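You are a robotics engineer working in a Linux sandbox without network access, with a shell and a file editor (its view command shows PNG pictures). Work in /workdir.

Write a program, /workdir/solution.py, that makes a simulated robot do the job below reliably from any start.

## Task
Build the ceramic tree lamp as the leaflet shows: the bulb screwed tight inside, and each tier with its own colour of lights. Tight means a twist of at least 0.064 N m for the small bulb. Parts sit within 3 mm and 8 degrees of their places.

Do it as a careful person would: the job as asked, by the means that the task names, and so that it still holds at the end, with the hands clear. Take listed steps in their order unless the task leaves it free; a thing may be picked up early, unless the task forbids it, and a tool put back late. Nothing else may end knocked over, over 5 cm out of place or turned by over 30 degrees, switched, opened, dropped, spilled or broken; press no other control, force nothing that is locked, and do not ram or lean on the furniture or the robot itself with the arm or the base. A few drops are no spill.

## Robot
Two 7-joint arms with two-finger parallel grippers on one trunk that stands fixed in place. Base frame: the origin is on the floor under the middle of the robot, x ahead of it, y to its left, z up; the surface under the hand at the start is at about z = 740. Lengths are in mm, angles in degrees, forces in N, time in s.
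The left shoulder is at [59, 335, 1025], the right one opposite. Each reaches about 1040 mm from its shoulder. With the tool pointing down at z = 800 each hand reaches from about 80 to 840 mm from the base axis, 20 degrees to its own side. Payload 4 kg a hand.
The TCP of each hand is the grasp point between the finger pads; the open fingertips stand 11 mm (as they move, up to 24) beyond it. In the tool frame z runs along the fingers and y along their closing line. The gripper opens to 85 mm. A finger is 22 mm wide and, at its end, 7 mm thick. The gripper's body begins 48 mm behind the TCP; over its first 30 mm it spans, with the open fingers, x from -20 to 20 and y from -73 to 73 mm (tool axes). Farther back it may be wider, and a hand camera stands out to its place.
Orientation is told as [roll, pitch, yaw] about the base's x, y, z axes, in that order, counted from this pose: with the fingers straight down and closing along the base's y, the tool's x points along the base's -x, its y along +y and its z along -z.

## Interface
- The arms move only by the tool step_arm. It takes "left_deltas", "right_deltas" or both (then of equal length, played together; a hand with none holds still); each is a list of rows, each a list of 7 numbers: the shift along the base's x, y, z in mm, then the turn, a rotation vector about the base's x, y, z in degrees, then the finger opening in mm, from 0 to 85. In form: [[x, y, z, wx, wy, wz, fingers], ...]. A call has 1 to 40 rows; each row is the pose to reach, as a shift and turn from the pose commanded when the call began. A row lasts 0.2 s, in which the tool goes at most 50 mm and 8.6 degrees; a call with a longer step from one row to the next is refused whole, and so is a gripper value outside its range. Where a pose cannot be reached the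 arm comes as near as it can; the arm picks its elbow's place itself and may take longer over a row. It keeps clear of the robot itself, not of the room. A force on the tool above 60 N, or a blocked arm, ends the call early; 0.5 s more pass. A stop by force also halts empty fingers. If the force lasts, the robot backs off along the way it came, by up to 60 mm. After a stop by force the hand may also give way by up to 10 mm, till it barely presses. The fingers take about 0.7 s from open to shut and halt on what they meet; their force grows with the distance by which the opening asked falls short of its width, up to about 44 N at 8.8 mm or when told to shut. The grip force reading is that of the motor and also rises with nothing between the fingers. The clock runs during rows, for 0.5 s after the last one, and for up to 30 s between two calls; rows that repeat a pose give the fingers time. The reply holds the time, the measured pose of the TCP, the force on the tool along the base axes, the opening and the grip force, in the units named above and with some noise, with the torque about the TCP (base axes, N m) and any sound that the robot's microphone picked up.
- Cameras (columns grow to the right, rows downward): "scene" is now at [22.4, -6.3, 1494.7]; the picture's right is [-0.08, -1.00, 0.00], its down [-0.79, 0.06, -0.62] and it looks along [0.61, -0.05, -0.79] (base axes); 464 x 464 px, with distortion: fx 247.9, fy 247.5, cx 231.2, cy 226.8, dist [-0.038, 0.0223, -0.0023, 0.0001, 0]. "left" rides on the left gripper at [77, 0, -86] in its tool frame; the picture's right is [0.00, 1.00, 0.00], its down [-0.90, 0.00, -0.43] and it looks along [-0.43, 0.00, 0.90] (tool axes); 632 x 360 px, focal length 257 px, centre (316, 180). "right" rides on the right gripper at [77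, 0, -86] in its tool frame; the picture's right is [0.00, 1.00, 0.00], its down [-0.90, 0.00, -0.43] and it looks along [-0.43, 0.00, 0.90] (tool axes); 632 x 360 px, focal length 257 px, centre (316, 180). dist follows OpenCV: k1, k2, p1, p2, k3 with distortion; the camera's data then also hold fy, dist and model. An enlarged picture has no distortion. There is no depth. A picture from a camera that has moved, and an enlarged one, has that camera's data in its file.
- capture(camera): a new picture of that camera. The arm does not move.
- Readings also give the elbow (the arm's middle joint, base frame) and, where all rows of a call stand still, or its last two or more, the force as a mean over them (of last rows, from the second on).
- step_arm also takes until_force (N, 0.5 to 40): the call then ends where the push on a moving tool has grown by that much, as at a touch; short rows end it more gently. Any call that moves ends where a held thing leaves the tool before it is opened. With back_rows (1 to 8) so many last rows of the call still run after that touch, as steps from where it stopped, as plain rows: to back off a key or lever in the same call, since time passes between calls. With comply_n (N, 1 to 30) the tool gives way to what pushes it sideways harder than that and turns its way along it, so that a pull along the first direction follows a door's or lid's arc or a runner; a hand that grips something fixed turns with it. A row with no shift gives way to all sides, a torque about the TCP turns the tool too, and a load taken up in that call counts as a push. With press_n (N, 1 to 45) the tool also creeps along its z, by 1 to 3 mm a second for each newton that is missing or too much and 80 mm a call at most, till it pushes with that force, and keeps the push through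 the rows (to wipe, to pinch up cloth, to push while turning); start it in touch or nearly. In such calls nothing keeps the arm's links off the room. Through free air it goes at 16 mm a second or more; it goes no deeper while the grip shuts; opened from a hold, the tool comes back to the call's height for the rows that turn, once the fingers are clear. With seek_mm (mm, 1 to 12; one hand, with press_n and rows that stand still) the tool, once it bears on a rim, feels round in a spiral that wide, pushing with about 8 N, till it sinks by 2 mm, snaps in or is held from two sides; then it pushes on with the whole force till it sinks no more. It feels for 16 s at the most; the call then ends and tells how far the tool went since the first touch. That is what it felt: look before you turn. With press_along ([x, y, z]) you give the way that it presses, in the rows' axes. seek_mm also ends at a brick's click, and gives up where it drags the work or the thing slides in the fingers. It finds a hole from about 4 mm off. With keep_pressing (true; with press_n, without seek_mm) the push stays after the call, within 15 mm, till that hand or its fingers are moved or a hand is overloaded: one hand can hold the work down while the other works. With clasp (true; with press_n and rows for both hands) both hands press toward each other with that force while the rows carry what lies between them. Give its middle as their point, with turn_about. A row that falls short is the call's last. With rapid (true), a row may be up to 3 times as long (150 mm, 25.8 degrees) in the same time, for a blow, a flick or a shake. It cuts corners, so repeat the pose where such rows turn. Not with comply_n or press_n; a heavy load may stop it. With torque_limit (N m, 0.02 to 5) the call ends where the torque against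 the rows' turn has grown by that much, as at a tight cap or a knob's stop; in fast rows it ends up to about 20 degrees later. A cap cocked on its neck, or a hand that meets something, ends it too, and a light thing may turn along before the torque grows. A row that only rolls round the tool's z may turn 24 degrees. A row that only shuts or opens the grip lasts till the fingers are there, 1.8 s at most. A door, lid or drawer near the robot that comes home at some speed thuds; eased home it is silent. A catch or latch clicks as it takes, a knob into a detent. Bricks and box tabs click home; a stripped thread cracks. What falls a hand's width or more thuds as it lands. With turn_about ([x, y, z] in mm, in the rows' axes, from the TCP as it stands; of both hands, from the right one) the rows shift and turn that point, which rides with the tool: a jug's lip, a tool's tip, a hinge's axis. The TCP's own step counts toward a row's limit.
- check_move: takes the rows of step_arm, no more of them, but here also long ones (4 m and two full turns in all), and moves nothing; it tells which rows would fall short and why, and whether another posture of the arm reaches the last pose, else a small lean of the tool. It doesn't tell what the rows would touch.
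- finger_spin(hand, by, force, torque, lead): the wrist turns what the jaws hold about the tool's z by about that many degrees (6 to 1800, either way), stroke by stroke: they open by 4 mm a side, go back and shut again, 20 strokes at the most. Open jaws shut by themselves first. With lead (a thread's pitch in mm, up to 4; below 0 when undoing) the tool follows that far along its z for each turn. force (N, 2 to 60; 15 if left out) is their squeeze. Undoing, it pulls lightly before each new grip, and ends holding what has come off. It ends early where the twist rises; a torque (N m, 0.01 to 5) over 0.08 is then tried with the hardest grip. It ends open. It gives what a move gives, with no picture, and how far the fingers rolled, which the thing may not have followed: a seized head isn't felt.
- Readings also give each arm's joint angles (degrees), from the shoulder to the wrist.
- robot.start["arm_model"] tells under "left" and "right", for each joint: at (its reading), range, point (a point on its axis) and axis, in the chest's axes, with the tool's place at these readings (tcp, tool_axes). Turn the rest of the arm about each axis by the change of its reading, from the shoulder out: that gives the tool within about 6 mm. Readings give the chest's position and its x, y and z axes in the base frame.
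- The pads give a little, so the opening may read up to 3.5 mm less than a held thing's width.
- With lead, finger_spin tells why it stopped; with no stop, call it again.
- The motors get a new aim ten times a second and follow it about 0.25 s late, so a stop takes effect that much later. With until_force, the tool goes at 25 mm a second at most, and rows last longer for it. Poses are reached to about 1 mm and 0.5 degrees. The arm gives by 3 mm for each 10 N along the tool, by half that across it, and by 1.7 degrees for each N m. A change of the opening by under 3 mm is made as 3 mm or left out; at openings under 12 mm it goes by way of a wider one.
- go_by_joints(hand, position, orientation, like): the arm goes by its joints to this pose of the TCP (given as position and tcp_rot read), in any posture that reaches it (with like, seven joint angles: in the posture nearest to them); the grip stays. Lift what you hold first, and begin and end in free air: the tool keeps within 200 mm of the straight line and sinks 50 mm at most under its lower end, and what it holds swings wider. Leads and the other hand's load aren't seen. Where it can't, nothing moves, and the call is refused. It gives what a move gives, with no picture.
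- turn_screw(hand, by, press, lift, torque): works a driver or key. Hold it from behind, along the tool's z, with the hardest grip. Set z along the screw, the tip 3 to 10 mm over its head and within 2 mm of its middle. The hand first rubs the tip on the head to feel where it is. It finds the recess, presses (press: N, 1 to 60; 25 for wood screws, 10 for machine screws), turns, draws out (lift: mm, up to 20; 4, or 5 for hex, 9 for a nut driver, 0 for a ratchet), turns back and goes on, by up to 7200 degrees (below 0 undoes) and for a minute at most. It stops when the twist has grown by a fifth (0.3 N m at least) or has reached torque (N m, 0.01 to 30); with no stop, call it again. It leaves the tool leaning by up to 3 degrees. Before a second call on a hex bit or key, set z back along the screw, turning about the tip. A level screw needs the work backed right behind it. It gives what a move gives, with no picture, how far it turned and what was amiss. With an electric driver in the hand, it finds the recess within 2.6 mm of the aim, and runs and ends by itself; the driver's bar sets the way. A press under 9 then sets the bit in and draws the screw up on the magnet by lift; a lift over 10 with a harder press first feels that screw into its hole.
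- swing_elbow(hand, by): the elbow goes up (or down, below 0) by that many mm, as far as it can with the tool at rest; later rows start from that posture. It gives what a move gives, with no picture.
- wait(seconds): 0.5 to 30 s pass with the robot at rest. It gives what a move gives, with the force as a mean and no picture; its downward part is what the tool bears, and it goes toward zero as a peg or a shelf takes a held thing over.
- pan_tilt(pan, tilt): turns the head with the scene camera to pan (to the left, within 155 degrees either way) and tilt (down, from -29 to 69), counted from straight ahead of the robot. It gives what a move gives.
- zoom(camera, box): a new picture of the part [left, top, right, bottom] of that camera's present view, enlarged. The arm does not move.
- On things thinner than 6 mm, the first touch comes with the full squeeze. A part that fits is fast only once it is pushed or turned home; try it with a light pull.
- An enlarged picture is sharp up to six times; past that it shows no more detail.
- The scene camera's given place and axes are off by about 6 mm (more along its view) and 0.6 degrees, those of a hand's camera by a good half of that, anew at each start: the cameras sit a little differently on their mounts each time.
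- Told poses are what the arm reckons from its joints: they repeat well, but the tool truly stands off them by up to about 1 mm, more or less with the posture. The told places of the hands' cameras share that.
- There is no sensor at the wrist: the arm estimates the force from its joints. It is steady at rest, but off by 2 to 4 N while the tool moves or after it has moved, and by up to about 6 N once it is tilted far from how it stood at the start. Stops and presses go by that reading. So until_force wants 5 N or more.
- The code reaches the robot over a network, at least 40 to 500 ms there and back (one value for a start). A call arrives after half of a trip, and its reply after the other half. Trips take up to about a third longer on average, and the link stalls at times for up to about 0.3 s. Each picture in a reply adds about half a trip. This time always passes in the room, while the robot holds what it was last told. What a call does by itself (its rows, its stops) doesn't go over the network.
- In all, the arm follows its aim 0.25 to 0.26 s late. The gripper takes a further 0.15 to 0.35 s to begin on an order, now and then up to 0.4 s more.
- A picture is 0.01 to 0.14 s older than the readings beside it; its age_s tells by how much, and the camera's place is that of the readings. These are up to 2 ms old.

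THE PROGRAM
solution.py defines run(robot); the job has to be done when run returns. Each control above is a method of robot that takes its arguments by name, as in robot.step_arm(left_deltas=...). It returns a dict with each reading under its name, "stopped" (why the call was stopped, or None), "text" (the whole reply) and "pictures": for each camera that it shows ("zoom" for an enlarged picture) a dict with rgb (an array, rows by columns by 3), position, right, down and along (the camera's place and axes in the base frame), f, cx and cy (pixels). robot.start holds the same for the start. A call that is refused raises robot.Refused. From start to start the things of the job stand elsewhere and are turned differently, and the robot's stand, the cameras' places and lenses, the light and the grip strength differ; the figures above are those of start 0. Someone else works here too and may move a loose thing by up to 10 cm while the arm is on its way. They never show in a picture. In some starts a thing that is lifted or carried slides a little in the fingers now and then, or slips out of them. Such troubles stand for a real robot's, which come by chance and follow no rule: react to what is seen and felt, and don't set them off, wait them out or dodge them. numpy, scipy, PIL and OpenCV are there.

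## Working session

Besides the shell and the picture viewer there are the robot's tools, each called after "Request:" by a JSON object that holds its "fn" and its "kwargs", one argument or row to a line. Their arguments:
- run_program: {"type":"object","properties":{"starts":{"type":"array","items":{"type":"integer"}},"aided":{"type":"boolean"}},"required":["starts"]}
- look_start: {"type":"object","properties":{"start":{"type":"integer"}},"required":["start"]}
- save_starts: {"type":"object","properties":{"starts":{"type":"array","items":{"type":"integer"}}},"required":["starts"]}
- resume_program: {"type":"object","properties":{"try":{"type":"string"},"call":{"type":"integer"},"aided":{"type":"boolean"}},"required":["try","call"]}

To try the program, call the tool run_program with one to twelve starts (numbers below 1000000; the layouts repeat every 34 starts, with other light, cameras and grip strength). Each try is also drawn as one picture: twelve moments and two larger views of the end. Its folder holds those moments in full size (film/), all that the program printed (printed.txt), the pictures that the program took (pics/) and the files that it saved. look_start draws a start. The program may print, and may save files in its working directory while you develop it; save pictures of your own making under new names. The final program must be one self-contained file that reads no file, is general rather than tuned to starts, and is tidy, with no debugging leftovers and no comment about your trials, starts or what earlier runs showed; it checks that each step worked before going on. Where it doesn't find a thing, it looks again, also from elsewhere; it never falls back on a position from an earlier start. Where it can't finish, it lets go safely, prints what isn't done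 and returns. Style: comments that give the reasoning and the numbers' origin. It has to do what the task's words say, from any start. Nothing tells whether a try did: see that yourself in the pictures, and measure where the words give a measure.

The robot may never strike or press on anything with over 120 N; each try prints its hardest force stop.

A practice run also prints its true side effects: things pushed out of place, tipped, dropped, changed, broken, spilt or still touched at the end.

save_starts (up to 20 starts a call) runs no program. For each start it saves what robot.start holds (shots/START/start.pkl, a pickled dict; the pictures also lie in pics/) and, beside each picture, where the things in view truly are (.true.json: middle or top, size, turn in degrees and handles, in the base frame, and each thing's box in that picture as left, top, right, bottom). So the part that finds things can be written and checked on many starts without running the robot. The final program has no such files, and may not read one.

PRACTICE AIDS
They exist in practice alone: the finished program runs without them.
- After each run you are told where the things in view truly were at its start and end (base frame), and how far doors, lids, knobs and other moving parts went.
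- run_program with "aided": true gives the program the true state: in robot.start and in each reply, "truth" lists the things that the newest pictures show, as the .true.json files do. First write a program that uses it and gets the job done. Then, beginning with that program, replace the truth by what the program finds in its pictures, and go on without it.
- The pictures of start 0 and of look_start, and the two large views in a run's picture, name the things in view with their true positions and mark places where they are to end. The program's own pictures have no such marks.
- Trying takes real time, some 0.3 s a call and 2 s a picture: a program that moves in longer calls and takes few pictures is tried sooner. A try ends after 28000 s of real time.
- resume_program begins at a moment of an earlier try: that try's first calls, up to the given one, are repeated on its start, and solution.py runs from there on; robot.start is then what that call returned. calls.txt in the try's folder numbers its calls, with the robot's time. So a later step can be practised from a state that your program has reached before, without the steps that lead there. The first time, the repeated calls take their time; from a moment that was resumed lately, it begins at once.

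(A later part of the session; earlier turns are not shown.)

```bash
cd /workdir; cat dev/src/f_room.py dev/src/g_bench.py
```

```text
# ---------------------------------------------------------------- keeping clear

SPARE = np.array([0] * 6 + [6] * 8)       # kept round each of the hand's boxes; only the fingers' ends are known exactly


def lowest(pose, opening, load=None):
    """The height of the lowest point of the hand with its load."""
    hand = ((hand_boxes(round(opening)) * pose.R[2]).min(1).sum(1) + pose.p[2] - SPARE).min()
    return min(hand, (pose * load.pose)(np.vstack(load.shape.pieces))[:, 2].min()) if load else hand


def clearance(pose, opening, points, enough, load=None):
    """The least gap between the hand, with its load, and the points or the table; `enough` at the most."""
    boxes = hand_boxes(round(opening))
    gaps = [enough, lowest(pose, opening, load) - TABLE]
    x, y, z = local = pose.R.T @ points.T - (pose.p @ pose.R)[:, None]
    for group in (slice(0, 6), slice(6, 9), slice(9, None)):            # small groups have few points near them
        low, high = boxes[group, 0].min(0) - enough - 6, boxes[group, 1].max(0) + enough + 6
        near = local[:, (z > low[2]) & (z < high[2]) & (x > low[0]) & (x < high[0]) & (abs(y) < high[1])].T[:, None]
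        if len(near):
            outside = np.maximum(np.maximum(boxes[group, 0] - near, near - boxes[group, 1]), 0)
            gaps.append((np.sqrt((outside ** 2).sum(2).min(0)) - SPARE[group]).min())
    if load:
        held = pose * load.pose
        x, y, z = held.R.T @ points.T - (held.p @ held.R)[:, None]
        beside, beyond = np.sqrt(x * x + y * y) - load.shape.radius, np.maximum(-z, z - load.shape.height)
        gaps.append(math.sqrt((np.maximum(beside, 0) ** 2 + np.maximum(beyond, 0) ** 2).min()))
    return min(gaps)


def forearm_gap(arm, pose, points):
    """The gap between the forearm, 55 in radius with its joints, and the points."""
    wrist = pose.p - HAND_LENGTH * pose.R[:, 2]
    forearm = arm.elbow_for(wrist) - wrist
    near = points[points[:, 2] > min(wrist[2], wrist[2] + forearm[2]) - 80] - wrist
    along = np.clip(near @ forearm / (forearm @ forearm), 0, 1)
    return np.linalg.norm(near - along[:, None] * forearm, axis=1).min(initial=200) - 55


def is_free(arm, pose, points, gap, slack=0.0):
    """Whether the arm reaches the pose and keeps this gap there, with its fingers and load as they are."""
    return (arm.slack(pose) >= slack and clearance(pose, arm.grip, points, gap, arm.load) >= gap
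            and forearm_gap(arm, pose, points) >= 10)


def detour(arm, firsts, lasts, level, free):
    """The stops of a winding way from one of the first poses to one of the last, or None.  From both ends, a tree
    of branches grows towards random poses above that level, and towards the other tree, till the two meet."""
    def grow(tree, target):
        branch = min(tree, key=lambda branch: norm(branch[-1].p - target.p) + 100 * norm(branch[-1].R - target.R))
        tree.append(branch + list(itertools.takewhile(free, arm.between(branch[-1], target, 3)))[-1:])
        return tree[-1][-1]

    trees, random = [[[pose] for pose in poses] for poses in (firsts, lasts)], np.random.default_rng(0)
    for tree, other in (trees, trees[::-1]) * 300 if firsts and lasts else ():
        near = tree[random.integers(len(tree))][-1]
        place = np.maximum(random.normal(near.p, 70), (-math.inf, -math.inf, level))
        end = grow(tree, tool_pose(place, *random.normal(attitude(near), (40, 12, 0))))
        if grow(other, end) is end:
            stops, needed = trees[0][-1] + trees[1][-1][-2::-1], [0]
            while (i := needed[-1]) < len(stops) - 1:
                needed.append(next(j for j in range(len(stops) - 1, i, -1)
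                                   if j == i + 1 or all(map(free, arm.between(stops[i], stops[j], 3)))))
            return [stops[i] for i in needed]
    return None


def route(arm, goal, points):
    """A free way to the goal: up, across and down.  It is as low and straight as can be, so that a
    thing that slips out has not far to fall; else it bends, passes things more closely, or winds."""
    start = arm.aim
    slack = min(-2, arm.slack(start), arm.slack(goal)) - 3

    def at_level(pose, z):
        return pose.shifted(UP * max(0, z - pose.p[2]))

    def is_open(a, b, gap):
        if norm((a.p - b.p)[:2]) + norm(a.R - b.R) < 1e-6:      # straight up or down, as tight as the end is
            gap = clearance(min(a, b, key=lambda pose: pose.p[2]), arm.grip, points, gap + 2, arm.load) - 2
        return all(is_free(arm, pose, points, gap, slack) for pose in arm.between(a, b, 3))

    def legs(stops):
        return [(a, b) for a, b in itertools.pairwise([start, *stops, goal]) if norm(a.p - b.p) + norm(a.R - b.R) > 1e-6]

    def winding(gap):
        free = functools.partial(is_free, arm, points=points, gap=gap, slack=slack)
        above = [[pose for pose in (at_level(end, max(safe, end.p[2]) + rise) for rise in range(0, 120, 8))
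                  if free(pose) and is_open(end, pose, gap)] for end in (start, goal)]
        return detour(arm, *above, safe, free)

    # A loose part, 60 high at the most, may have been moved into the way unseen.
    safe = max(pose.p[2] + TABLE + 66 - lowest(pose, arm.grip, arm.load) for pose in (start, goal))
    level = max(min(start.p[2], goal.p[2]), safe)
    direct = arm.between(start, goal)
    turn, lean, _ = attitude(direct[(len(direct) - 1) // 2])
    middle = (start.p + goal.p) / 2
    bends = [(0, None)] + [(0.6 * abs(far), tool_pose(middle - far * heading(arm.outward(middle)), turn, np.clip(lean, -10, 25)))
                           for far in (70, -70, 150, -150, 240)]
    ways = [(rise + cost + 30 * (12 - gap), level + rise, bend, gap)
            for rise in range(0, 360, 16) for cost, bend in bends for gap in (12, 7)]
    for _, z, bend, gap in sorted(ways, key=lambda way: way[0]):
        stops = [at_level(pose, z) for pose in (start, bend, goal) if pose]
        if all(is_free(arm, stop, points, gap, slack) for stop in stops) and all(is_open(*leg, gap) for leg in legs(stops)):
            break
    else:
        stops = winding(12) or winding(7)
        say('  detour', stops and [np.r_[s.p, attitude(s)] for s in stops])  #D
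        if stops is None:
            raise NoWay(f'the {arm.side} arm has no free way')
    return [pose for a, b in legs(stops) for pose in (*arm.between(a, b), b)][:-1]

# ---------------------------------------------------------------- the bench: what is where

HEAD_HEIGHT = 1495.0                # of the scene camera, from the task
COLOURS = ('green', 'white', *LIGHTS)


class Bench:
    """The robot at its table, and what it knows of the things there."""

    def __init__(self, robot):
        self.link = Link(robot)
        self.arms = [Arm(self.link, side) for side in ('left', 'right')]
        self.busy = None                    # the arm that is out over the table
        self.head_fix, self.head_white = Frame(), white_of(robot.start['pictures']['scene']['rgb'])
        self.centre = None                  # rough middle of the parts
        self.tray = self.leaflet = self.wood = None
        self.colours = None                 # of the lights, for each tier from the bottom up
        self.table = None                   # the sides of the area that is surely table
        self.backdrop = np.zeros((0, 3))    # points of the leaflet and of what stands behind it
        self.hazard = np.zeros((0, 3))      # points round the lamp while a lost tier may be leaning on it
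        self.loose, self.tree = [], []

    def obstacles(self, *without):
        return np.vstack([self.backdrop, self.hazard] + [t.skin for t in (self.tray, *self.loose, *self.tree) if t not in without])

    # ---- moving

    def parking(self, arm):
        """Beside the table and out of the head's sight."""
        way = bearing(self.centre) + 50 * arm.sign
        return tool_pose(arm.shoulder + 310 * heading(way) - 15 * UP, way, -20)

    def park(self):
        arm, self.busy = self.busy, None
        if arm:
            try:
                arm.follow(route(arm, self.parking(arm), self.obstacles()))
            except Trouble:
                self.busy = arm
                raise
            arm.straighten()

    def travel(self, arm, goal):
        """Only one arm is over the table at a time, so they never meet."""
        if self.busy is not arm:
            self.park()
            self.busy = arm
        arm.follow(route(arm, goal, self.obstacles()))
        arm.raise_elbow()

    # ---- the head's view

    def overview(self):
        """One large picture of the table, put together from nine enlarged ones, 330 wide each."""
        self.park()
        whole = View(self.link.call('capture', camera='scene')['pictures']['scene'])
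        middle, side = whole.project(self.centre + 50 * UP), int(330 * whole.scale(self.centre))
        tiles = []
        for offset in itertools.product((0, -1, 1), repeat=2):
            corner = np.round(middle + (np.array(offset) - 0.5) * side).astype(int)
            box = [int(v) for v in (*(corner - 2), *(corner + side + 2))]
            tiles.append(self.link.call('zoom', camera='scene', box=box)['pictures']['zoom'])
        first, width = tiles[0], len(tiles[0]['rgb'])
        margin = int(0.9 * width)
        blank = np.zeros((width + 2 * margin, width + 2 * margin, 3), np.uint8)
        large = View(dict(first, rgb=blank, cx=first['cx'] + margin, cy=first['cy'] + margin),
                     self.head_fix, self.head_white)
        for tile in map(View, tiles[::-1]):
            ratio = large.f / tile.f
            cv2.warpAffine(tile.rgb, np.c_[ratio * np.eye(2), large.middle - ratio * tile.middle],
                           tuple(large.size), large.rgb, borderMode=cv2.BORDER_TRANSPARENT)
        return large

    def head_look(self, points):
        """A picture by the head, enlarged to these points."""
        self.park()
        uv = View(self.link.call('capture', camera='scene')['pictures']['scene'], self.head_fix).project(points)
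        box = [int(v) for v in (*(uv.min(0) - 8), *(uv.max(0) + 8))]
        return View(self.link.call('zoom', camera='scene', box=box)['pictures']['zoom'], self.head_fix, self.head_white)

    def clear_the_view(self):
        """Finds the table by the green parts, and takes the arms out of the way."""
        picture = self.link.robot.start['pictures']['scene']
        for pan in (0, -50, 50, None):
            view = View(picture, white=self.head_white)
            r, g, b = view.channels
            green = view.at_height(np.argwhere((g > 1.45 * r) & (g > 1.15 * b) & (g > 25))[:, ::-1], TABLE + 25)
            green = green[np.hypot(*green[:, :2].T) < 1000]     # what is farther is out of reach
            if len(green) > 30:
                break
            if pan is None:
                raise Trouble('no green parts are in sight')
            self.link.call('pan_tilt', pan=pan, tilt=45)
            picture = self.link.call('capture', camera='scene')['pictures']['scene']
        self.centre = green.mean(0)
        for arm in self.arms:
            arm.unwind(TABLE + 340)
            arm.go(self.parking(arm))
            arm.straighten()

    def take_stock(self, aside):
        """Finds all things, with the head turned to the table or by `aside` past it, and calibrates the cameras."""
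        self.link.call('pan_tilt', pan=bearing(self.centre) + aside,
                       tilt=math.degrees(math.atan2(HEAD_HEIGHT - TABLE - 60, norm(self.centre[:2]))))
        self.head_fix = Frame()
        view = self.overview()
        self.take_in(view)
        self.calibrate(min(self.arms, key=lambda arm: abs(norm(arm.shoulder - self.tray.pose.p) - 500)))
        self.calibrate_head(view)
        self.take_in(view)
        feet = np.vstack([self.leaflet[:2], *self.tray.pieces, *(thing.pose.p for thing in self.loose)])
        self.table = ConvexHull(feet[:, :2]).equations

    def take_in(self, view):
        """Takes all things from the head's picture."""
        tray, sheet = find_tray(view, self.centre), find_leaflet(view)
        if tray is None or sheet is None:
            raise Trouble('the tray or the leaflet is not in sight')
        self.tray = Thing('tray', tray)
        self.wood = view.tint(plane_grid(tray, 36, 3)) / view.white      # a colour card for the hands' cameras
        self.colours = read_colours(view, sheet)
        rear = standing(sheet[:2].mean(0), bearing(sheet[1] - sheet[0]))
        self.leaflet = np.vstack([sheet, sheet[:2] + 300 * rear.R[:, 1]])    # it stands like a tent
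        # Jars stand behind the leaflet's line, partly hidden: that whole end of the table is kept clear of.
        self.backdrop = np.vstack([skin_of([np.vstack([sheet, sheet + 10 * rear.R[:, 1]])], 12),
                                   rear(skin_of([block(-380, 380, 50, 200, 0, 130)], 20))])
        self.loose = []
        self.survey(view)

    def calibrate_head(self, view):
        """The head's camera may be 20 off at the table; the tray, as the hand measured it, sets it right."""
        rough = find_tray(view, self.centre)
        holes = [(find_hole(view, standing(rough(hole)), TRAY_HOLE, 5), self.tray.pose(hole)) for hole in TRAY_HOLES]
        seen, true = np.array([pair for pair in holes if pair[0] is not None]).transpose(1, 0, 2)
        uv = view.project(seen)

        def misses(x):
            view.camera = view.told * Frame(x[:3], turned(x[3:]))
            return np.r_[(view.project(true) - uv).ravel() / 0.4, x / (5, 5, 8, 0.6, 0.6, 0.6)]

        x = least_squares(misses, np.zeros(6)).x
        self.head_fix = Frame(x[:3], turned(x[3:]))
        view.camera = view.told * self.head_fix

    def mask_for(self, view, colour, thing=None):
        """The colour's mask, unknown where the leaflet, other known parts of that
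        colour, or parts in front of the thing may be what the picture shows."""
        mask = view.mask(colour)
        if colour == 'green':           # glints and the white sockets belong to the green parts
            closed = cv2.morphologyEx(np.uint8(mask == 1), cv2.MORPH_CLOSE, np.ones((5, 5), np.uint8))
            mask[(filled(closed) > 0) & (mask == 0)] = 1
        view.paint(mask, [self.leaflet], UNKNOWN, wider=0.01 * view.f)
        for other in (*self.loose, *self.tree):
            if other is thing or (other.middle - view.camera.p) @ view.camera.R[:, 2] < 40:
                continue
            alike = other.shape.colour == colour or (colour == 'white' and other.shape.colour == 'green')
            if alike or (thing and norm(other.middle - view.camera.p) < norm(thing.middle - view.camera.p)):
                cover = np.zeros_like(mask)
                view.paint(cover, other.pieces, 1, wider=3 * alike * view.scale(other.middle))
                mask[(cover > 0) & (alike | (mask == 0))] = UNKNOWN
        return mask

    def is_gone(self, view, thing):
        """Whether the picture plainly shows that the thing is not where it was."""
        outline = np.zeros_like(view.hidden)
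        view.paint(outline, thing.pieces, 1)
        if not outline.any() or view.shows(thing.skin).mean() < 0.6:
            return False
        seen = self.mask_for(view, thing.shape.colour, thing)[outline > 0]
        return np.mean(seen == 0) > 0.7

    def strangers(self, view, colour, kinds):
        """The parts that explain those patches of a colour which no known part does, the best fits first."""
        mask, found = self.mask_for(view, colour), []
        for blob in blobs(np.uint8(mask == 1), 20):
            middle = view.at_height(blob.mean(0), TABLE + 20)
            area = len(blob) / view.scale(middle) ** 2
            x, y, _ = self.tray.pose.inverse()(middle)
            if {'green': 700, 'white': 350}.get(colour, 70) < area < 25000 and abs(x) < 450 and -200 < y < 380:
                fitting = [kind for kind in kinds if SHAPES[kind].colour == colour
                           and 0.3 < area / (SHAPES[kind].radius * SHAPES[kind].height) < 7]
                alone = np.where(mask == UNKNOWN, mask, 0)
                alone[blob[:, 1], blob[:, 0]] = 1
                thing, overlap = identify(view, alone, blob.mean(0), fitting, self.tray.pose)
                if overlap > 0.55 and view.shows(thing.skin).mean() > 0.7:
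                    found.append((overlap, thing))
        return [thing for _, thing in sorted(found, key=lambda fit: -fit[0])]

    def discover(self, view):
        """Adds the missing parts that a picture shows."""
        for colour in COLOURS:
            for thing in self.strangers(view, colour, [kind for kind in STOCK if self.missing(kind)]):
                inside = (thing.kind in TIERS and self.tree         # no tier can stand level within the base's rim
                          and norm(thing.pose.p - self.tree[0].pose.p) < 45 + thing.shape.radius)
                if self.missing(thing.kind) and not inside:
                    if thing.shape.holes is not None or thing.kind in ('base', 'bulb'):
                        thing.pose = fit_exactly(view, thing, 15) or thing.pose
                    self.loose.append(thing)
        if not any(map(self.missing, TIERS)):
            self.hazard = np.zeros((0, 3))

    def survey(self, view):
        """Lists the loose parts anew.  Those that don't show stay as they were, unless their place is plainly
        empty.  So do those that have fallen, which from this one side may look as if they stood."""
        known = self.loose
        self.loose = [thing for thing in known if thing.aslant or thing.pose.p[2] > TRAY_TOP + 14
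                      or thing.lying and not self.is_gone(view, thing)]
        self.discover(view)
        for thing in known:
            found = any(other.kind == thing.kind and norm(other.middle - thing.middle) < 20 for other in self.loose)
            if self.missing(thing.kind) and not found and not self.is_gone(view, thing):
                self.loose.append(thing)
        rec('over', None, view, self, self.loose + self.tree, len(self.loose))  #D

    def missing(self, kind):
        """How many parts of this kind are not accounted for."""
        loads = [arm.load for arm in self.arms if arm.load]
        return STOCK[kind] - sum(thing.kind == kind for thing in (*self.loose, *self.tree, *loads))

    # ---- the hands' cameras

    def calibration_poses(self, arm):
        """Seven poses from which the hand sees the tray, as unlike as can be.  The first shows the most of it."""
        def holes_seen(pose):
            seen = arm.camera(pose).inverse()(holes)
            return np.all(np.abs(seen[:, :2] / seen[:, 2:] + (0, 0.2)) < (1.05, 0.38), axis=1).sum()

        holes, points, out = self.tray.pose(TRAY_HOLES), self.obstacles(), arm.outward(self.tray.pose.p)
        poses = [arm.pose_to_see(self.tray.pose((x, 0, 0)), distance, out + turn, lean) for distance in (200, 150, 250)
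                 for lean in (15, 0, 35, -20) for turn in range(-120, 121, 30) for x in (0, -60, 60)]
        poses = [pose for pose in poses if holes_seen(pose) >= 7 and is_free(arm, pose, points, 25, slack=5)]
        chosen = sorted(poses, key=holes_seen, reverse=True)[:1]
        while 0 < len(chosen) < 7:
            chosen.append(max(poses, key=lambda pose: min(
                norm(pose.R - other.R) + norm(pose.R[:, 2] - other.R[:, 2]) + norm(pose.p - other.p) / 200 for other in chosen)))
        return chosen[:1] + sorted(chosen[1:], key=lambda pose: wrap(attitude(pose)[0] - out))

    def calibrate(self, arm):
        """Finds where the hand's camera truly sits and how the arm sags, by looking at the tray's holes from several sides."""
        rough, white, sightings = self.tray.pose, None, []
        for pose in self.calibration_poses(arm):
            try:
                self.travel(arm, pose)
            except NoWay:
                continue
            arm.rest()
            view = arm.look(rough(TRAY_HOLES * 1.2))
            seen, holes = find_pattern(view, rough, 170, TRAY_HOLE, TRAY_HOLES,
                                       lambda trial: 1 - norm(trial.p - rough.p) / 20 - norm(trial.R - rough.R) * 5)
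            if len(holes) >= 4 and norm(seen.p - rough.p) < 40:
                sightings += [(view, number, view.project(hole)) for number, hole in holes.items()]
                if white is None:
                    rough, white = seen, view.tint(plane_grid(seen, 36, 3)) / self.wood
        if len({view for view, _, _ in sightings}) < 3:
            raise Trouble(f'the {arm.side} camera could not be calibrated')

        def misses(x):
            fix, tray = Frame(x[:3], turned(x[3:6])), standing(rough.p + x[6:9], rough.yaw + x[9])
            for view, _, _ in sightings:
                view.camera = view.told * fix
            off = [(view.project(tray(TRAY_HOLES[k])) - uv) / view.scale(tray.p) for view, k, uv in sightings]
            return np.r_[np.ravel(off) / 0.5, x[:6] / (3, 3, 5, 0.4, 0.4, 0.4), (tray.p[2] - TRAY_TOP) / 0.7]

        x = least_squares(misses, np.zeros(10), loss='soft_l1').x
        sag = (rough.p[2] + x[8] - TRAY_TOP) * UP       # where the tray seems high, the arm is lower than it reckons
        self.tray.pose = standing(rough.p + x[6:9] - sag, rough.yaw + x[9])
        arm.fix, arm.white = Frame(x[:3], turned(x[3:6])), white
        arm.sag, arm.aim = arm.sag + sag, arm.aim.shifted(-sag)
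        print('calibration', arm.side, x.round(2), (self.tray.pose.p + sag).round(2), len(sightings), np.std(misses(x)[:-7]) * 0.5)  #D
```

```bash
cd /workdir; cat dev/src/h_plan.py dev/src/i_hands.py
```

```text
# ---------------------------------------------------------------- choosing grips and views

Plan = collections.namedtuple('Plan', 'cost arm thing grasp width spread')
# Where a part is to go: any of the poses, coming straight down by `rise`.  A part with a stem or a thread
# enters a dark hole, the mouth: (its height above the seated part's foot, its bore).  It may be let go `short` of the seat.
Seat = collections.namedtuple('Seat', 'poses rise mouth short', defaults=(26.0, None, 0.0))
LEANS = (0, 4, -4, 8, -8, 16, -16, 24, -24, 32, -32, 40, 48, 56)
# The fingers come down this much wider than the part, each with its cost; the last only on what has fallen already.
SPREADS = ((16.0, 0), (8.0, 1.5), (5.0, 4))
RELEASE = 9.0                       # they let go by opening this much


def upright_at(places, yaw=0.0, sides=24):
    return [standing(place, yaw + 360 * side / sides) for place in places for side in range(sides)]


def grasps(thing, lean):
    """The hand's poses that hold the part with this lean, each with the width held and a cost for being
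    shallower or less sure than the best.  Where room or reach is short, the hand can roll round a lying
    light or bulb, and take the bulb at either end of its glass, by its thread, or from end to end.
    A lying star can only be taken by its two side points."""
    pose, shape = thing.pose, thing.shape
    if thing.lying:
        along = bearing(pose.R[:, 2])
        holds = {'star': [(40.4, 40.0, 0)],
                 'bulb': [(shape.grip, shape.width, 0), (26, shape.width, 3), (49, shape.width, 4), (5, 12.6, 4)]}
        ways = [(tool_pose(pose(height * UP), along + turn, lean, roll), width, cost + abs(roll) / 6)
                for roll in ((0,) if thing.kind == 'star' else (0, -15, 15)) for turn in (0, 180)
                for height, width, cost in holds.get(thing.kind, [(shape.grip, shape.width, 0)])]
        if thing.kind == 'bulb':
            ways += [(tool_pose(thing.middle + aside * heading(along + 90), along + turn, lean), shape.height, 3 + abs(aside) / 3)
                     for turn in (90, 270) for aside in (0, -5, 5)]
    else:
        ways = [(pose * tool_pose(shape.grip * UP, 360 * side / shape.sides, lean), shape.width, 0) for side in range(shape.sides)]
    for (hand, width, cost), depth in itertools.product(ways, shape.depths):
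        yield hand.shifted(hand.R[:, 2] * (depth - fingertips(width))), width, cost + (shape.depths[0] - depth) / 3


def pinches(thing, lean):
    """Like grasps, for a lying light and at any angle to it: the closing pads turn it, or take it by its ends.
    A corner of each pad comes down to 2.5 over the ground, in line with the light's thick part."""
    point, along = thing.pose(17 * UP), bearing(thing.pose.R[:, 2])
    for skew in range(0, 360, 15):
        R = tool_pose(point, along + skew, lean).R
        low, high = np.sort((thing.skin - point) @ R[:, 1])[[0, -1]]
        corner = np.array([-8 * np.sign(lean) * (abs(lean) > 10), -(low + high) / 2, fingertips(high - low + 8)])
        yield Frame(point - 4.1 * UP - R @ corner, R), high - low, abs(wrap(skew, 180)) / 45


def strain(arm, poses, opening, points, leeway=0.0):
    """0 where the arm has ample reach and room in all these poses, more where either gets short, and
    infinite past the limits.  Those are drawn tight for plans, and have some leeway for what is found there."""
    slack = min(arm.slack(pose) for pose in poses)
    if slack < -2 - 2 * leeway:
        return math.inf
    gap = math.inf
    for pose in poses:
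        gap = min(gap, clearance(pose, opening, points, 6), forearm_gap(arm, pose, points) - 15)
        if gap < 0.7 - 0.6 * leeway:
            return math.inf
    return max(0, 12 - slack) / 6 + (6 - gap) / 2 + 4 * (slack < 1) + 4 * (gap < 1.5)


def in_sight(eye, targets, points):
    """Whether none of the points lies on the lines of sight to the targets, but for their last 12."""
    for target in np.atleast_2d(targets):
        way = unit(eye - target)
        along = points @ way - target @ way
        between = (along > 12) & (along < norm(eye - target))
        if (np.linalg.norm(points[between] - target - along[between, None] * way, axis=1) < 5).any():
            return False
    return True


def placing_cost(arm, kind, place, width, goal, seat, points, leeway=0.0):
    """The cost of setting a part down at the goal with the hand at `place`."""
    _, lean, roll = attitude(place)
    if abs(roll) > 20 or abs(lean) > 85:
        return math.inf
    end = place.shifted(seat.short * UP)
    poses = [end, place.shifted(seat.rise * UP), end.shifted(-STANDOFF * place.R[:, 2])]
    cost = strain(arm, poses, width + RELEASE, points, leeway) + abs(lean) / 16
    if cost < math.inf and kind in LIGHTS:
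        cost += 2 * (not in_sight(arm.camera(poses[1]).p, goal.p + STEM * UP, points))
        cost += arm.slack(poses[1].shifted(35 * UP)) < 0                # it can't come in over the tree
    return cost + 2 * (kind in ('star', *LIGHTS) and 12 < lean < 50)     # the part would hide its own stem


def plan_move(arms, fee, thing, seat, points, limit=math.inf, known=None, holds=grasps):
    """The cheapest way under the limit, or None, for one hand to take the part and set it into the
    seat.  fee(arm, pose) is an added cost at either end; `known` keeps the costs of placing between calls."""
    best, around = Plan(limit, *[None] * 5), np.vstack([points, thing.skin])
    known = {} if known is None else known
    for lean, arm in itertools.product(LEANS, arms):
        for grasp, width, cost in holds(thing, lean):
            cost += fee(arm, grasp) + abs(lean) / 16 + abs(wrap(attitude(grasp)[0] - arm.outward(grasp.p))) / 300
            if cost >= best.cost:
                continue
            back = -STANDOFF * grasp.R[:, 2]
            poses = [grasp, grasp.shifted(back / 2), grasp.shifted(back), grasp.shifted(30 * UP)]
            tight, spread = math.inf, None
            for wider, risk in SPREADS[:2 + thing.lying]:
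                if risk < tight and (total := risk + strain(arm, poses, width + wider, points)) < tight:
                    tight, spread = total, wider
            cost += tight
            if cost >= best.cost or clearance(grasp, width + 5, around, 1) < 1:
                continue
            hand = thing.pose.inverse() * grasp
            for goal in seat.poses:
                place = goal * hand
                key = (arm.side, *np.round(place.p), *np.round(place.R[:, 0], 1))
                if key not in known:
                    known[key] = fee(arm, place) + placing_cost(arm, thing.kind, place, width, goal, seat, points)
                if cost + known[key] < best.cost:
                    best = Plan(cost + known[key], arm, thing, grasp, width, spread)
    return best if best.arm else None


def vantages(arm, targets, points, distance):
    """Poses from which the hand's camera sees the targets from above, the best first."""
    middle = np.mean(targets, axis=0)
    turn = attitude(arm.aim)[0]
    options = []
    for swing, lean, far, high in itertools.product(range(-150, 180, 30), (8, 22, 36), (1, 1.3, 1.7), (0.3, 0.55)):
        R = tool_pose(middle, turn + swing, lean).R
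        pose = Frame(middle - R @ CAMERA(far * distance * unit(np.array([0, -high, 1.0]))), R)
        steep = angle_between(arm.camera(pose).p - middle, UP)
        options.append((abs(swing) / 90 + 4 * far + max(0, steep - 15) / 8 + norm(pose.p - arm.aim.p) / 300, pose))
    for _, pose in sorted(options, key=lambda option: option[0]):
        if is_free(arm, pose, points, 16):
            camera = arm.camera(pose)
            seen = camera.inverse()(targets)
            if np.all(np.abs(seen[:, :2] / seen[:, 2:]) < (1.15, 0.66)) and in_sight(camera.p, targets, points):
                yield pose


def peeps(arm, targets, points):
    """Poses near the present one, and turned alike, from which the camera sees the targets past the load."""
    axes = about('z', attitude(arm.aim)[0])
    fingers = skin_of(box_corners(hand_boxes(round(arm.opening))[:8]), 4)
    screen = np.vstack([arm.load.pose(arm.load.shape.skin), fingers])
    for shift in sorted(itertools.product((0, -20, 20, -40, 40), (0, -35, 35, -55, 55), (0, 20, 40)), key=norm)[1:]:
        pose = arm.aim.shifted(axes @ shift)
        seen = arm.camera(pose).inverse()(targets)
        if (np.all(np.abs(seen[:, :2] / seen[:, 2:]) < (1.1, 0.62)) and is_free(arm, pose, points, 12, -4)
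                and in_sight(arm.camera(pose).p, targets, np.vstack([points, pose(screen)]))):
            yield pose

# ---------------------------------------------------------------- taking parts

class Taker(Bench):
    def __init__(self, robot):
        super().__init__(robot)
        self.failures = []                  # (arm, pose) where taking or placing has failed in the present step

    def fee(self, arm, pose):
        """Changing arms and calibrating a camera take time; what failed is likely to fail again."""
        alike = sum(arm is other and norm(pose.p - failed.p) < 15 and norm(pose.R - failed.R) < 0.7
                    for other, failed in self.failures)
        return 0.35 * (arm is not self.busy) + 0.75 * (arm.white is None) + 2 * alike

    def nearest_arm(self, place):
        return max(self.arms, key=lambda arm: arm.slack(tool_pose(place, arm.outward(place))) + 15 * (arm is self.busy))

    def look_at(self, arm, targets, frame=None, distance=170.0, skip=0):
        """Goes where the targets are in view and takes a picture that shows the points `frame`."""
        if arm.white is None:
            self.calibrate(arm)
        for pose in itertools.islice(vantages(arm, targets, self.obstacles(), distance), 3 * skip, 3 * skip + 4):
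            try:
                self.travel(arm, pose)
            except NoWay:
                continue
            arm.rest()
            return arm.look(targets if frame is None else frame)
        raise NoWay(f'the {arm.side} hand finds no place to look from')

    def refit(self, view, thing):
        """Corrects a loose part's pose by a picture.  Tells whether the part was seen well enough."""
        if thing.aslant:
            thing.pose, count = fit_by_holes([view], thing, np.eye(3), np.array([3.0, 3, 3, 4, 4, 4]))
            self.last_refit = count  #D
            return count >= min(2, len(thing.shape.holes))
        mask = self.mask_for(view, thing.shape.colour, thing)
        fitted, overlap = fit_on_level(view, mask, thing)
        if 0.2 < overlap < 0.75 and thing.kind in ('star', *LIGHTS):        # it may have fallen, or lie otherwise
            other, better = identify(view, mask, view.project(fitted.middle), [thing.kind], self.tray.pose)
            if other.lying and better > max(0.78, overlap + 0.1) and view.shows(other.skin).all():
                fitted, overlap = other, better
        seen = overlap > 0.55 and view.shows(fitted.middle)
        exact = fit_exactly(view, fitted if seen else thing, 10)
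        self.last_refit = (overlap, exact is not None)  #D
        pose = exact or (fitted.pose if seen and thing.kind in ('star', *LIGHTS) else None)
        thing.pose = pose or thing.pose
        return pose is not None

    def measure(self, arm, thing):
        """Looks at the part's neighbours, then closely at the part.  Any of them may have been moved."""
        arm.rest()
        view = arm.look()
        for other in self.loose:
            if other.kind in LIGHTS and norm(other.middle - thing.middle) < 120:
                self.refit(view, other)
        rec('wide', arm, view, self, self.loose)  #D
        if not self.failures[:-1] and any(norm(other.middle - thing.middle) < 70 + other.shape.radius
                                          for colour in ('green', *LIGHTS) for other in self.strangers(view, colour, STOCK)):
            raise Trouble(f'something has been moved near the {thing}')
        view = arm.look(thing.surroundings)
        before = thing.pose  #D
        if not self.refit(view, thing):
            rec('unseen', arm, view, self, [thing], self.last_refit)  #D
            self.loose.remove(thing)
            raise Trouble(f'the {thing} is not where it was')
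        rec('close', arm, view, self, [thing], self.last_refit, thing.pose.p - before.p, wrap(thing.pose.yaw - before.yaw))  #D

    def find_tier(self, arm, lost):
        """Looks down from several sides for a tier that has slipped out.  Returns its pose, or None."""
        top, views = lost.pose((lost.shape.height + 15) * UP), []
        for pose in vantages(arm, top + circle(50, count=4), self.obstacles(), 170):
            if all(angle_between(arm.camera(pose).p - top, view.camera.p - top) > 16 for view in views):
                with contextlib.suppress(NoWay):
                    self.travel(arm, pose)
                    arm.rest()
                    views.append(arm.look(lost.pose.p + circle(lost.shape.radius + 60)))
                    whites, greens = ([self.mask_for(view, colour) for view in views] for colour in ('shaded white', 'green'))
                    found = fit_tier_in_space(views, whites, greens, lost.kind, lost.pose.p)
                    rec('space', arm, views[-1], self, [Thing(lost.kind, found)] if found else [], lost.pose.p, found and (found.p, found.tilt))  #D
                    if found or len(views) == 6:
                        return found
        return None

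    def at_hand(self, kind):
        """The loose parts of a kind.  If none is known, a hand looks from above
        where the head can't see: first behind the lamp, then all round."""
        middle = self.tree[0].pose.p if self.tree else self.centre
        for far, way in itertools.product((140, 280), (0, 60, -60, 120, -120, 180)):
            spot = middle + far * heading(bearing(middle) + way)
            on_table = np.all(self.table[:, :2] @ spot[:2] + self.table[:, 2] < 40)
            if on_table and all(thing.kind != kind for thing in self.loose):
                with contextlib.suppress(NoWay):
                    view = self.look_at(self.nearest_arm(spot + 100 * UP), [spot], spot + circle(160), distance=250)
                    self.discover(view)
                    rec('search', self.busy, view, self, self.loose, len(self.loose))  #D
        things = [thing for thing in self.loose if thing.kind == kind]
        if not things:
            raise Trouble(f'no {Thing(kind, None)} is in sight')
        return things

    def take(self, plan):
        """Goes to the part, measures it, takes it and lifts it."""
        arm, thing = plan.arm, plan.thing
        hand = thing.pose.inverse() * plan.grasp
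        say('take', thing, arm.side, plan.cost, np.array(attitude(plan.grasp)), plan.grasp.p, plan.width, plan.spread)  #D
        if arm.white is None:
            self.calibrate(arm)
        self.failures.append((arm, plan.grasp))
        arm.grip = min(85.0, plan.width + plan.spread)
        self.travel(arm, plan.grasp.shifted(-STANDOFF * plan.grasp.R[:, 2]))
        self.measure(arm, thing)
        grasp = thing.pose * hand
        back = -grasp.R[:, 2]
        if norm(grasp.p - plan.grasp.p) > 12 or norm(grasp.R - plan.grasp.R) > 0.3 or strain(
                arm, [grasp, grasp.shifted(20 * back)], arm.grip, self.obstacles(thing), leeway=1) == math.inf:
            raise NoWay(f'the grip on the {thing} has to be chosen anew')
        arm.follow(arm.line(grasp.shifted(0.8 * STANDOFF * back), 10))
        if arm.step(arm.line(grasp.shifted(8 * back), 5) + [grasp.shifted(k * back) for k in (5, 2.5, 0)], until_force=10):
            say(txt(self))  #D
            arm.back_off()
            raise Trouble(f'the fingers met something on their way to the {thing}')
        arm.fingers(0.0)
        pinched = thing.kind in LIGHTS and thing.lying
        if not (thing.shape.width if pinched else plan.width) - 4 < arm.opening < plan.width + 4:
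            say(txt(self))  #D
            arm.fingers(min(85.0, plan.width + plan.spread))
            arm.back_off()
            raise Trouble(f'the fingers did not close on the {thing}')
        self.failures.pop()
        self.loose.remove(thing)
        if thing.kind == 'star' and not thing.lying:            # the pads turn its faces to lie on them
            thing.pose = standing(thing.pose.p, arm.pose.yaw)
        if pinched and arm.opening < thing.shape.width + 4:
            skew = wrap(attitude(arm.pose)[0] - bearing(thing.pose.R[:, 2]), 180)
            thing.pose = nudged(thing, np.eye(3), np.array([0, 0, 0, 0, 0, skew]))
        arm.load = Thing(thing.kind, arm.pose.inverse() * thing.pose)
        self.check_load(arm, carried=False)
        arm.follow(arm.line(arm.aim.shifted(30 * UP), 8))

    def check_load(self, arm, carried, also=()):
        """Measures how the part sits in the fingers, in a picture that also shows the points given.
        One picture can't tell a shift ahead from a slide downward: a part that still stands on
        the table can only be off ahead, and one that has been carried may have slid, before or after it was turned."""
        arm.rest()
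        arm.check_grip()
        held, axes = arm.held, about('z', attitude(arm.pose)[0])
        view = arm.look(np.vstack([held.surroundings, *also]))
        if not carried:
            arm.lift_axes = arm.pose.R.T @ axes
        if held.shape.holes is not None:
            spread = (0.3, 0.3, 1.5, 0.3, 2, 0.5) if carried else (1.5, 2, 0.1, 0.3, 0.5, 2)
            pose, fit = fit_by_holes([view], held, axes, np.array(spread))
        else:
            shifts = [(0, 0), (-1.2, 1.2), (-14, 1.5)] if carried else [(-2.4, 2.4), (-2.1, 2.1), (0, 0)]
            ranges, lifted = shifts + [(0, 0), (-12 * carried, 12 * carried), (0, 0)], arm.pose.R @ arm.lift_axes
            ways = [axes, lifted] if angle_between(lifted[:, 2], UP) > 20 else [axes]
            pose, fit = max((fit_by_edges(view, held, way, ranges) for way in ways), key=lambda fitted: fitted[1])
        rec('hover' if carried else 'gripped', arm, view, self, [Thing(held.kind, pose)], fit, axes.T @ (pose.p - held.pose.p), axes.T @ Rotation.from_matrix(pose.R @ held.pose.R.T).as_rotvec(degrees=True), arm.opening)  #D
        if fit > 0.45:
            arm.load.pose = arm.pose.inverse() * pose
        return view
```

```bash
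cd /workdir; cat dev/src/j_put.py
```

```text
# ---------------------------------------------------------------- setting parts down

class Setter(Taker):
    def choose_goal(self, arm, seat):
        """The seat's pose that suits the grip best."""
        points, hand = self.obstacles(), arm.load.pose.inverse()
        costs = [placing_cost(arm, arm.load.kind, goal * hand, arm.opening, goal, seat, points, leeway=1)
                 + self.fee(arm, goal * hand) + abs(wrap((goal * hand).yaw - arm.aim.yaw)) / 300 for goal in seat.poses]
        if min(costs, default=math.inf) == math.inf:
            raise NoWay(f'the {arm.load} does not reach its place in this grip')
        return seat.poses[np.argmin(costs)]

    def aim(self, arm, seat):
        """Brings the load over the seat and measures both there.  Returns the load's goal."""
        def hover():
            return (goal * arm.load.pose.inverse()).shifted(seat.rise * UP)

        goal = self.choose_goal(arm, seat)
        say('put', arm.load, goal.p, np.array(attitude(hover())))  #D
        self.failures.append((arm, goal * arm.load.pose.inverse()))
        self.travel(arm, hover())
        self.failures.pop()
        if seat.mouth is None:
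            self.check_load(arm, carried=True)
        else:
            height, bore = seat.mouth
            mouth = standing(goal.p + height * UP)
            around = mouth(circle(2 * bore.radius + 8))
            view = self.check_load(arm, carried=True, also=[around])
            view.paint(view.hidden, arm.held.pieces, 1)
            found = find_hole(view, mouth, bore, 6)
            rec('mouth', arm, view, self, [], None if found is None else found - mouth.p)  #D
            if found is None:               # the load or a finger may hide it
                found = self.peep(arm, mouth, bore, around)
                self.travel(arm, hover())
                self.check_load(arm, carried=True)
            shift, sight = found - mouth.p, mouth.p - view.camera.p
            if angle_between(sight, -UP) > 65:          # so flat a view tells only how far the mouth is to the side
                across = heading(bearing(sight) + 90)
                shift = shift @ across * across
            goal = goal.shifted(shift)
        arm.follow(arm.line(hover(), 4))
        return goal

    def peep(self, arm, mouth, bore, around):
        """Looks for the mouth from a little aside.  If no such view can be had, the last measurement stands."""
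        poses = list(itertools.islice(peeps(arm, mouth(circle(1.3 * bore.radius, count=8)), self.obstacles()), 0, 5, 4))
        for pose in poses:
            self.travel(arm, pose)
            arm.rest()
            view = arm.look(around)
            found = find_hole(view, mouth, bore, 8)
            rec('mouth2', arm, view, self, [], None if found is None else found - mouth.p)  #D
            if found is not None:
                return found
        if poses:
            raise Trouble(f'the hole for the {arm.load} is not where it was')
        return mouth.p

    def feel_home(self, arm, place):
        """Lowers the load till it bears.  Where it stops short, it is tried again a little to each side."""
        start = 14.0
        for offset in np.vstack([np.zeros(3), circle(1.7, count=6)[[0, 3, 1, 4, 2, 5]], circle(3.4, count=10)]):
            spot = place.shifted(offset)
            arm.follow(arm.line(spot.shifted(start * UP), 5))
            stopped = arm.step(arm.line(spot.shifted(-10 * UP), 1.0), until_force=6)
            high = arm.pose.p[2] - place.p[2]
            say('  feel', offset, stopped and stopped[:30], high, arm.read('ft_force'), arm.opening)  #D
            arm.check_grip()
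            if high < -8:
                raise Trouble(f'nothing bears the {arm.load} in its place')
            if high < 4.5:                  # a miss leaves it 7 or more high
                return
            start = high + 3
            arm.follow([spot.shifted(start * UP)])
        raise Stuck(f'the {arm.load} does not go home')

    def stir_home(self, arm, place):
        """Sets a light into a tier.  That tips under less force than the arm can feel, so the stem
        is stirred round just inside the rim, to find the hole, and stops 1 short of its seat."""
        arm.follow(arm.line(place.shifted((STEM + 4) * UP), 4))
        rim = place.shifted((STEM - 2.5) * UP)
        arm.follow(arm.line(rim, 2) + [rim.shifted(offset) for offset in circle(1.3, count=6)] + [rim])
        stopped = arm.step(arm.line(place.shifted(UP), 1.5), until_force=7)
        arm.rest(); rec('deep', arm, arm.look(arm.held.surroundings), self, [arm.held], stopped, arm.pose.p - place.p, arm.read('ft_force'))  #D
        if arm.pose.p[2] - place.p[2] > 7:
            raise Stuck(f'the {arm.load} does not go home')

    def let_go(self, arm):
        """Opens the fingers and draws them back.  Returns the part that was held."""
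        thing = arm.held
        arm.fingers(min(85.0, arm.opening + RELEASE))
        arm.load = None
        return thing

    def seats_aside(self, thing, lying):
        """Where a part can wait, the roomiest places first: on bare table between the other things,
        or in the tray's free holes if it is to stand on its stem."""
        shape, points = thing.shape, self.obstacles(thing, self.tray)
        on_stem = shape.fallen is not None and not lying
        if on_stem:
            spots = self.tray.pose(np.vstack([TRAY_HOLES, TRAY_STAR_HOLE]))
            least, apart = shape.radius + 8, 40
        else:
            points = np.vstack([points, self.tray.skin])
            spots = plane_grid(standing(self.tray.pose((0, 120, TABLE - TRAY_TOP))), 400, 12).reshape(-1, 3)
            inside = -(spots[:, :2] @ self.table[:, :2].T + self.table[:, 2]).max(1)
            spots = spots[inside > max(15, 0.6 * shape.radius)]
            least, apart = max(shape.radius, shape.height / 2) + 10, 60
        room = KDTree(points[points[:, 2] < TABLE + 80, :2]).query(spots[:, :2])[0]
        far = np.min([np.linalg.norm(spots - arm.shoulder, axis=1) for arm in self.arms], axis=0)
        chosen = []
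        for i in np.argsort(0.15 * np.abs(far - 560) - np.minimum(room - least, 55)):
            if room[i] > least and len(chosen) < 6 and all(norm(spots[i] - spot) > apart for spot in chosen):
                chosen.append(spots[i])
        if on_stem:                         # the fingers of a leaning hand meet the tray a little before the part does
            return [Seat(upright_at([spot - STEM * UP], self.tray.pose.yaw), mouth=(STEM, TRAY_HOLE), short=4.0) for spot in chosen]
        rest = Frame()
        if lying:                           # a round part keeps the side up that is up now
            R = thing.pose.R
            R = about('z', -bearing(R[:, 2])) @ R if abs(thing.pose.tilt - 90) < 20 else shape.fallen
            rest = Frame(-(np.vstack(shape.pieces) @ R[2]).min() * UP - R[:, 2] * shape.height / 2, R)
        return [Seat([frame * rest for frame in upright_at([spot])]) for spot in chosen]

    def set_aside(self, arm, seat):
        goal = self.aim(arm, seat)
        self.feel_home(arm, goal.shifted(seat.short * UP) * arm.load.pose.inverse())
        self.loose.append(Thing(self.let_go(arm).kind, goal))
        arm.back_off()

    def put_away(self, arm):
        """Sets the load down wherever that can be done in the present grip."""
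        for lying in {'bulb': [True], 'star': [False, True], **dict.fromkeys(LIGHTS, [False, True])}.get(arm.load.kind, [False]):
            for seat in self.seats_aside(arm.held, lying):
                with contextlib.suppress(NoWay):
                    return self.set_aside(arm, seat)
        raise Trouble(f'there is no place to set the {arm.load} down')

    def plan_stopover(self, thing, seat, limit):
        """Where no one grip suits both the part and its seat, it is set down on the way and taken anew.
        Returns the plan for the first move and its seat, if either move costs less than the limit."""
        points, known, lying = self.obstacles(thing), {}, thing.lying
        firsts = [(plan.cost, aside) for aside in self.seats_aside(thing, lying)
                  if (plan := plan_move(self.arms, self.fee, thing, aside, points, limit))]
        for _, aside in sorted(firsts, key=lambda first: first[0] > min(cost for cost, _ in firsts) + 1):
            costs = []
            for pose in aside.poses[:24 if lying else 24 // thing.shape.sides]:
                onward = plan_move(self.arms, self.fee, Thing(thing.kind, pose), seat, points,
                                   min(limit, min(costs, default=math.inf) + 1.5), known)
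                costs.append(onward.cost if onward else math.inf)
            good = [pose for pose, cost in zip(aside.poses, itertools.cycle(costs)) if cost < min(costs) + 1.5]
            aside = aside._replace(poses=good)
            plan = plan_move(self.arms, self.fee, thing, aside, points, limit) if good else None
            if plan:
                return plan, aside
        return None

    def pull_out(self, thing):
        """Lays a fallen light that is too close to something for a proper grip in the open.  Tells whether that could be done."""
        for aside in self.seats_aside(thing, lying=True):
            if norm(aside.poses[0].p - thing.pose.p) > 50:
                plan = plan_move(self.arms, self.fee, thing, aside, self.obstacles(thing), holds=pinches)
                if plan:
                    say('pull out')  #D
                    self.take(plan)
                    self.set_aside(plan.arm, aside)
                    return True
        return False

    def make_room(self, things):
        """Sets the nearest neighbour of these parts that can be moved farther from them.  Tells whether there was one."""
        def gap(other, place):
            return cdist([place[:2]], np.vstack([thing.skin[:, :2] for thing in things])).min() - other.shape.radius

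        others = [other for other in self.loose if other not in things and other.kind != 'base' and gap(other, other.middle) < 60]
        for other in sorted(others, key=lambda other: gap(other, other.middle)):
            for aside in self.seats_aside(other, other.lying):
                if gap(other, aside.poses[0].p) > gap(other, other.middle) + 15:
                    plan = plan_move(self.arms, self.fee, other, aside, self.obstacles(other))
                    if plan:
                        say('make room', other, aside.poses[0].p, gap(other, aside.poses[0].p))  #D
                        self.take(plan)
                        self.set_aside(plan.arm, aside)
                        return True
        return False

    def bring(self, kind, seat, lying):
        """Takes one of the standing or lying parts of this kind in a grip that suits the seat.  Returns the arm."""
        for _ in range(4):
            things = [thing for thing in self.loose if thing.kind == kind and thing.lying == lying]
            best = None
            for thing in sorted(things, key=lambda thing: norm(thing.middle - seat.poses[0].p)):
                best = plan_move(self.arms, self.fee, thing, seat, self.obstacles(thing),
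                                 best.cost if best else math.inf) or best
            # Turning a part upright costs about 7 at best.  A stopover has to be plainly better.
            limit = best.cost - 2.5 if best else math.inf
            ways = (self.plan_stopover(thing, seat, limit) for thing in things if limit > 4 + 5 * lying)
            stopover = next(filter(None, ways), None)
            if stopover:
                say('stopover; direct', best and best.cost)  #D
                self.take(stopover[0])
                self.set_aside(stopover[0].arm, stopover[1])
            elif best:
                self.take(best)
                return best.arm
            elif not (things and (lying and kind in LIGHTS and any(map(self.pull_out, things)) or self.make_room(things))):
                break
        raise Trouble(f'no hand can bring the {Thing(kind, None)} to its place')

    def fetch(self, kind, seat):
        """Takes a part of this kind for the seat.  Returns the arm.  Fallen lights and a
        fallen star are first stood up in the tray, where there is room for a leaning hand."""
        things = self.at_hand(kind)
        if kind != 'bulb' and all(thing.lying for thing in things):
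            holes = self.seats_aside(things[0], lying=False)
            holes = holes[0]._replace(poses=[pose for hole in holes[:3] for pose in hole.poses])
            self.set_aside(self.bring(kind, holes, lying=True), holes)
        return self.bring(kind, seat, lying=kind == 'bulb')
```

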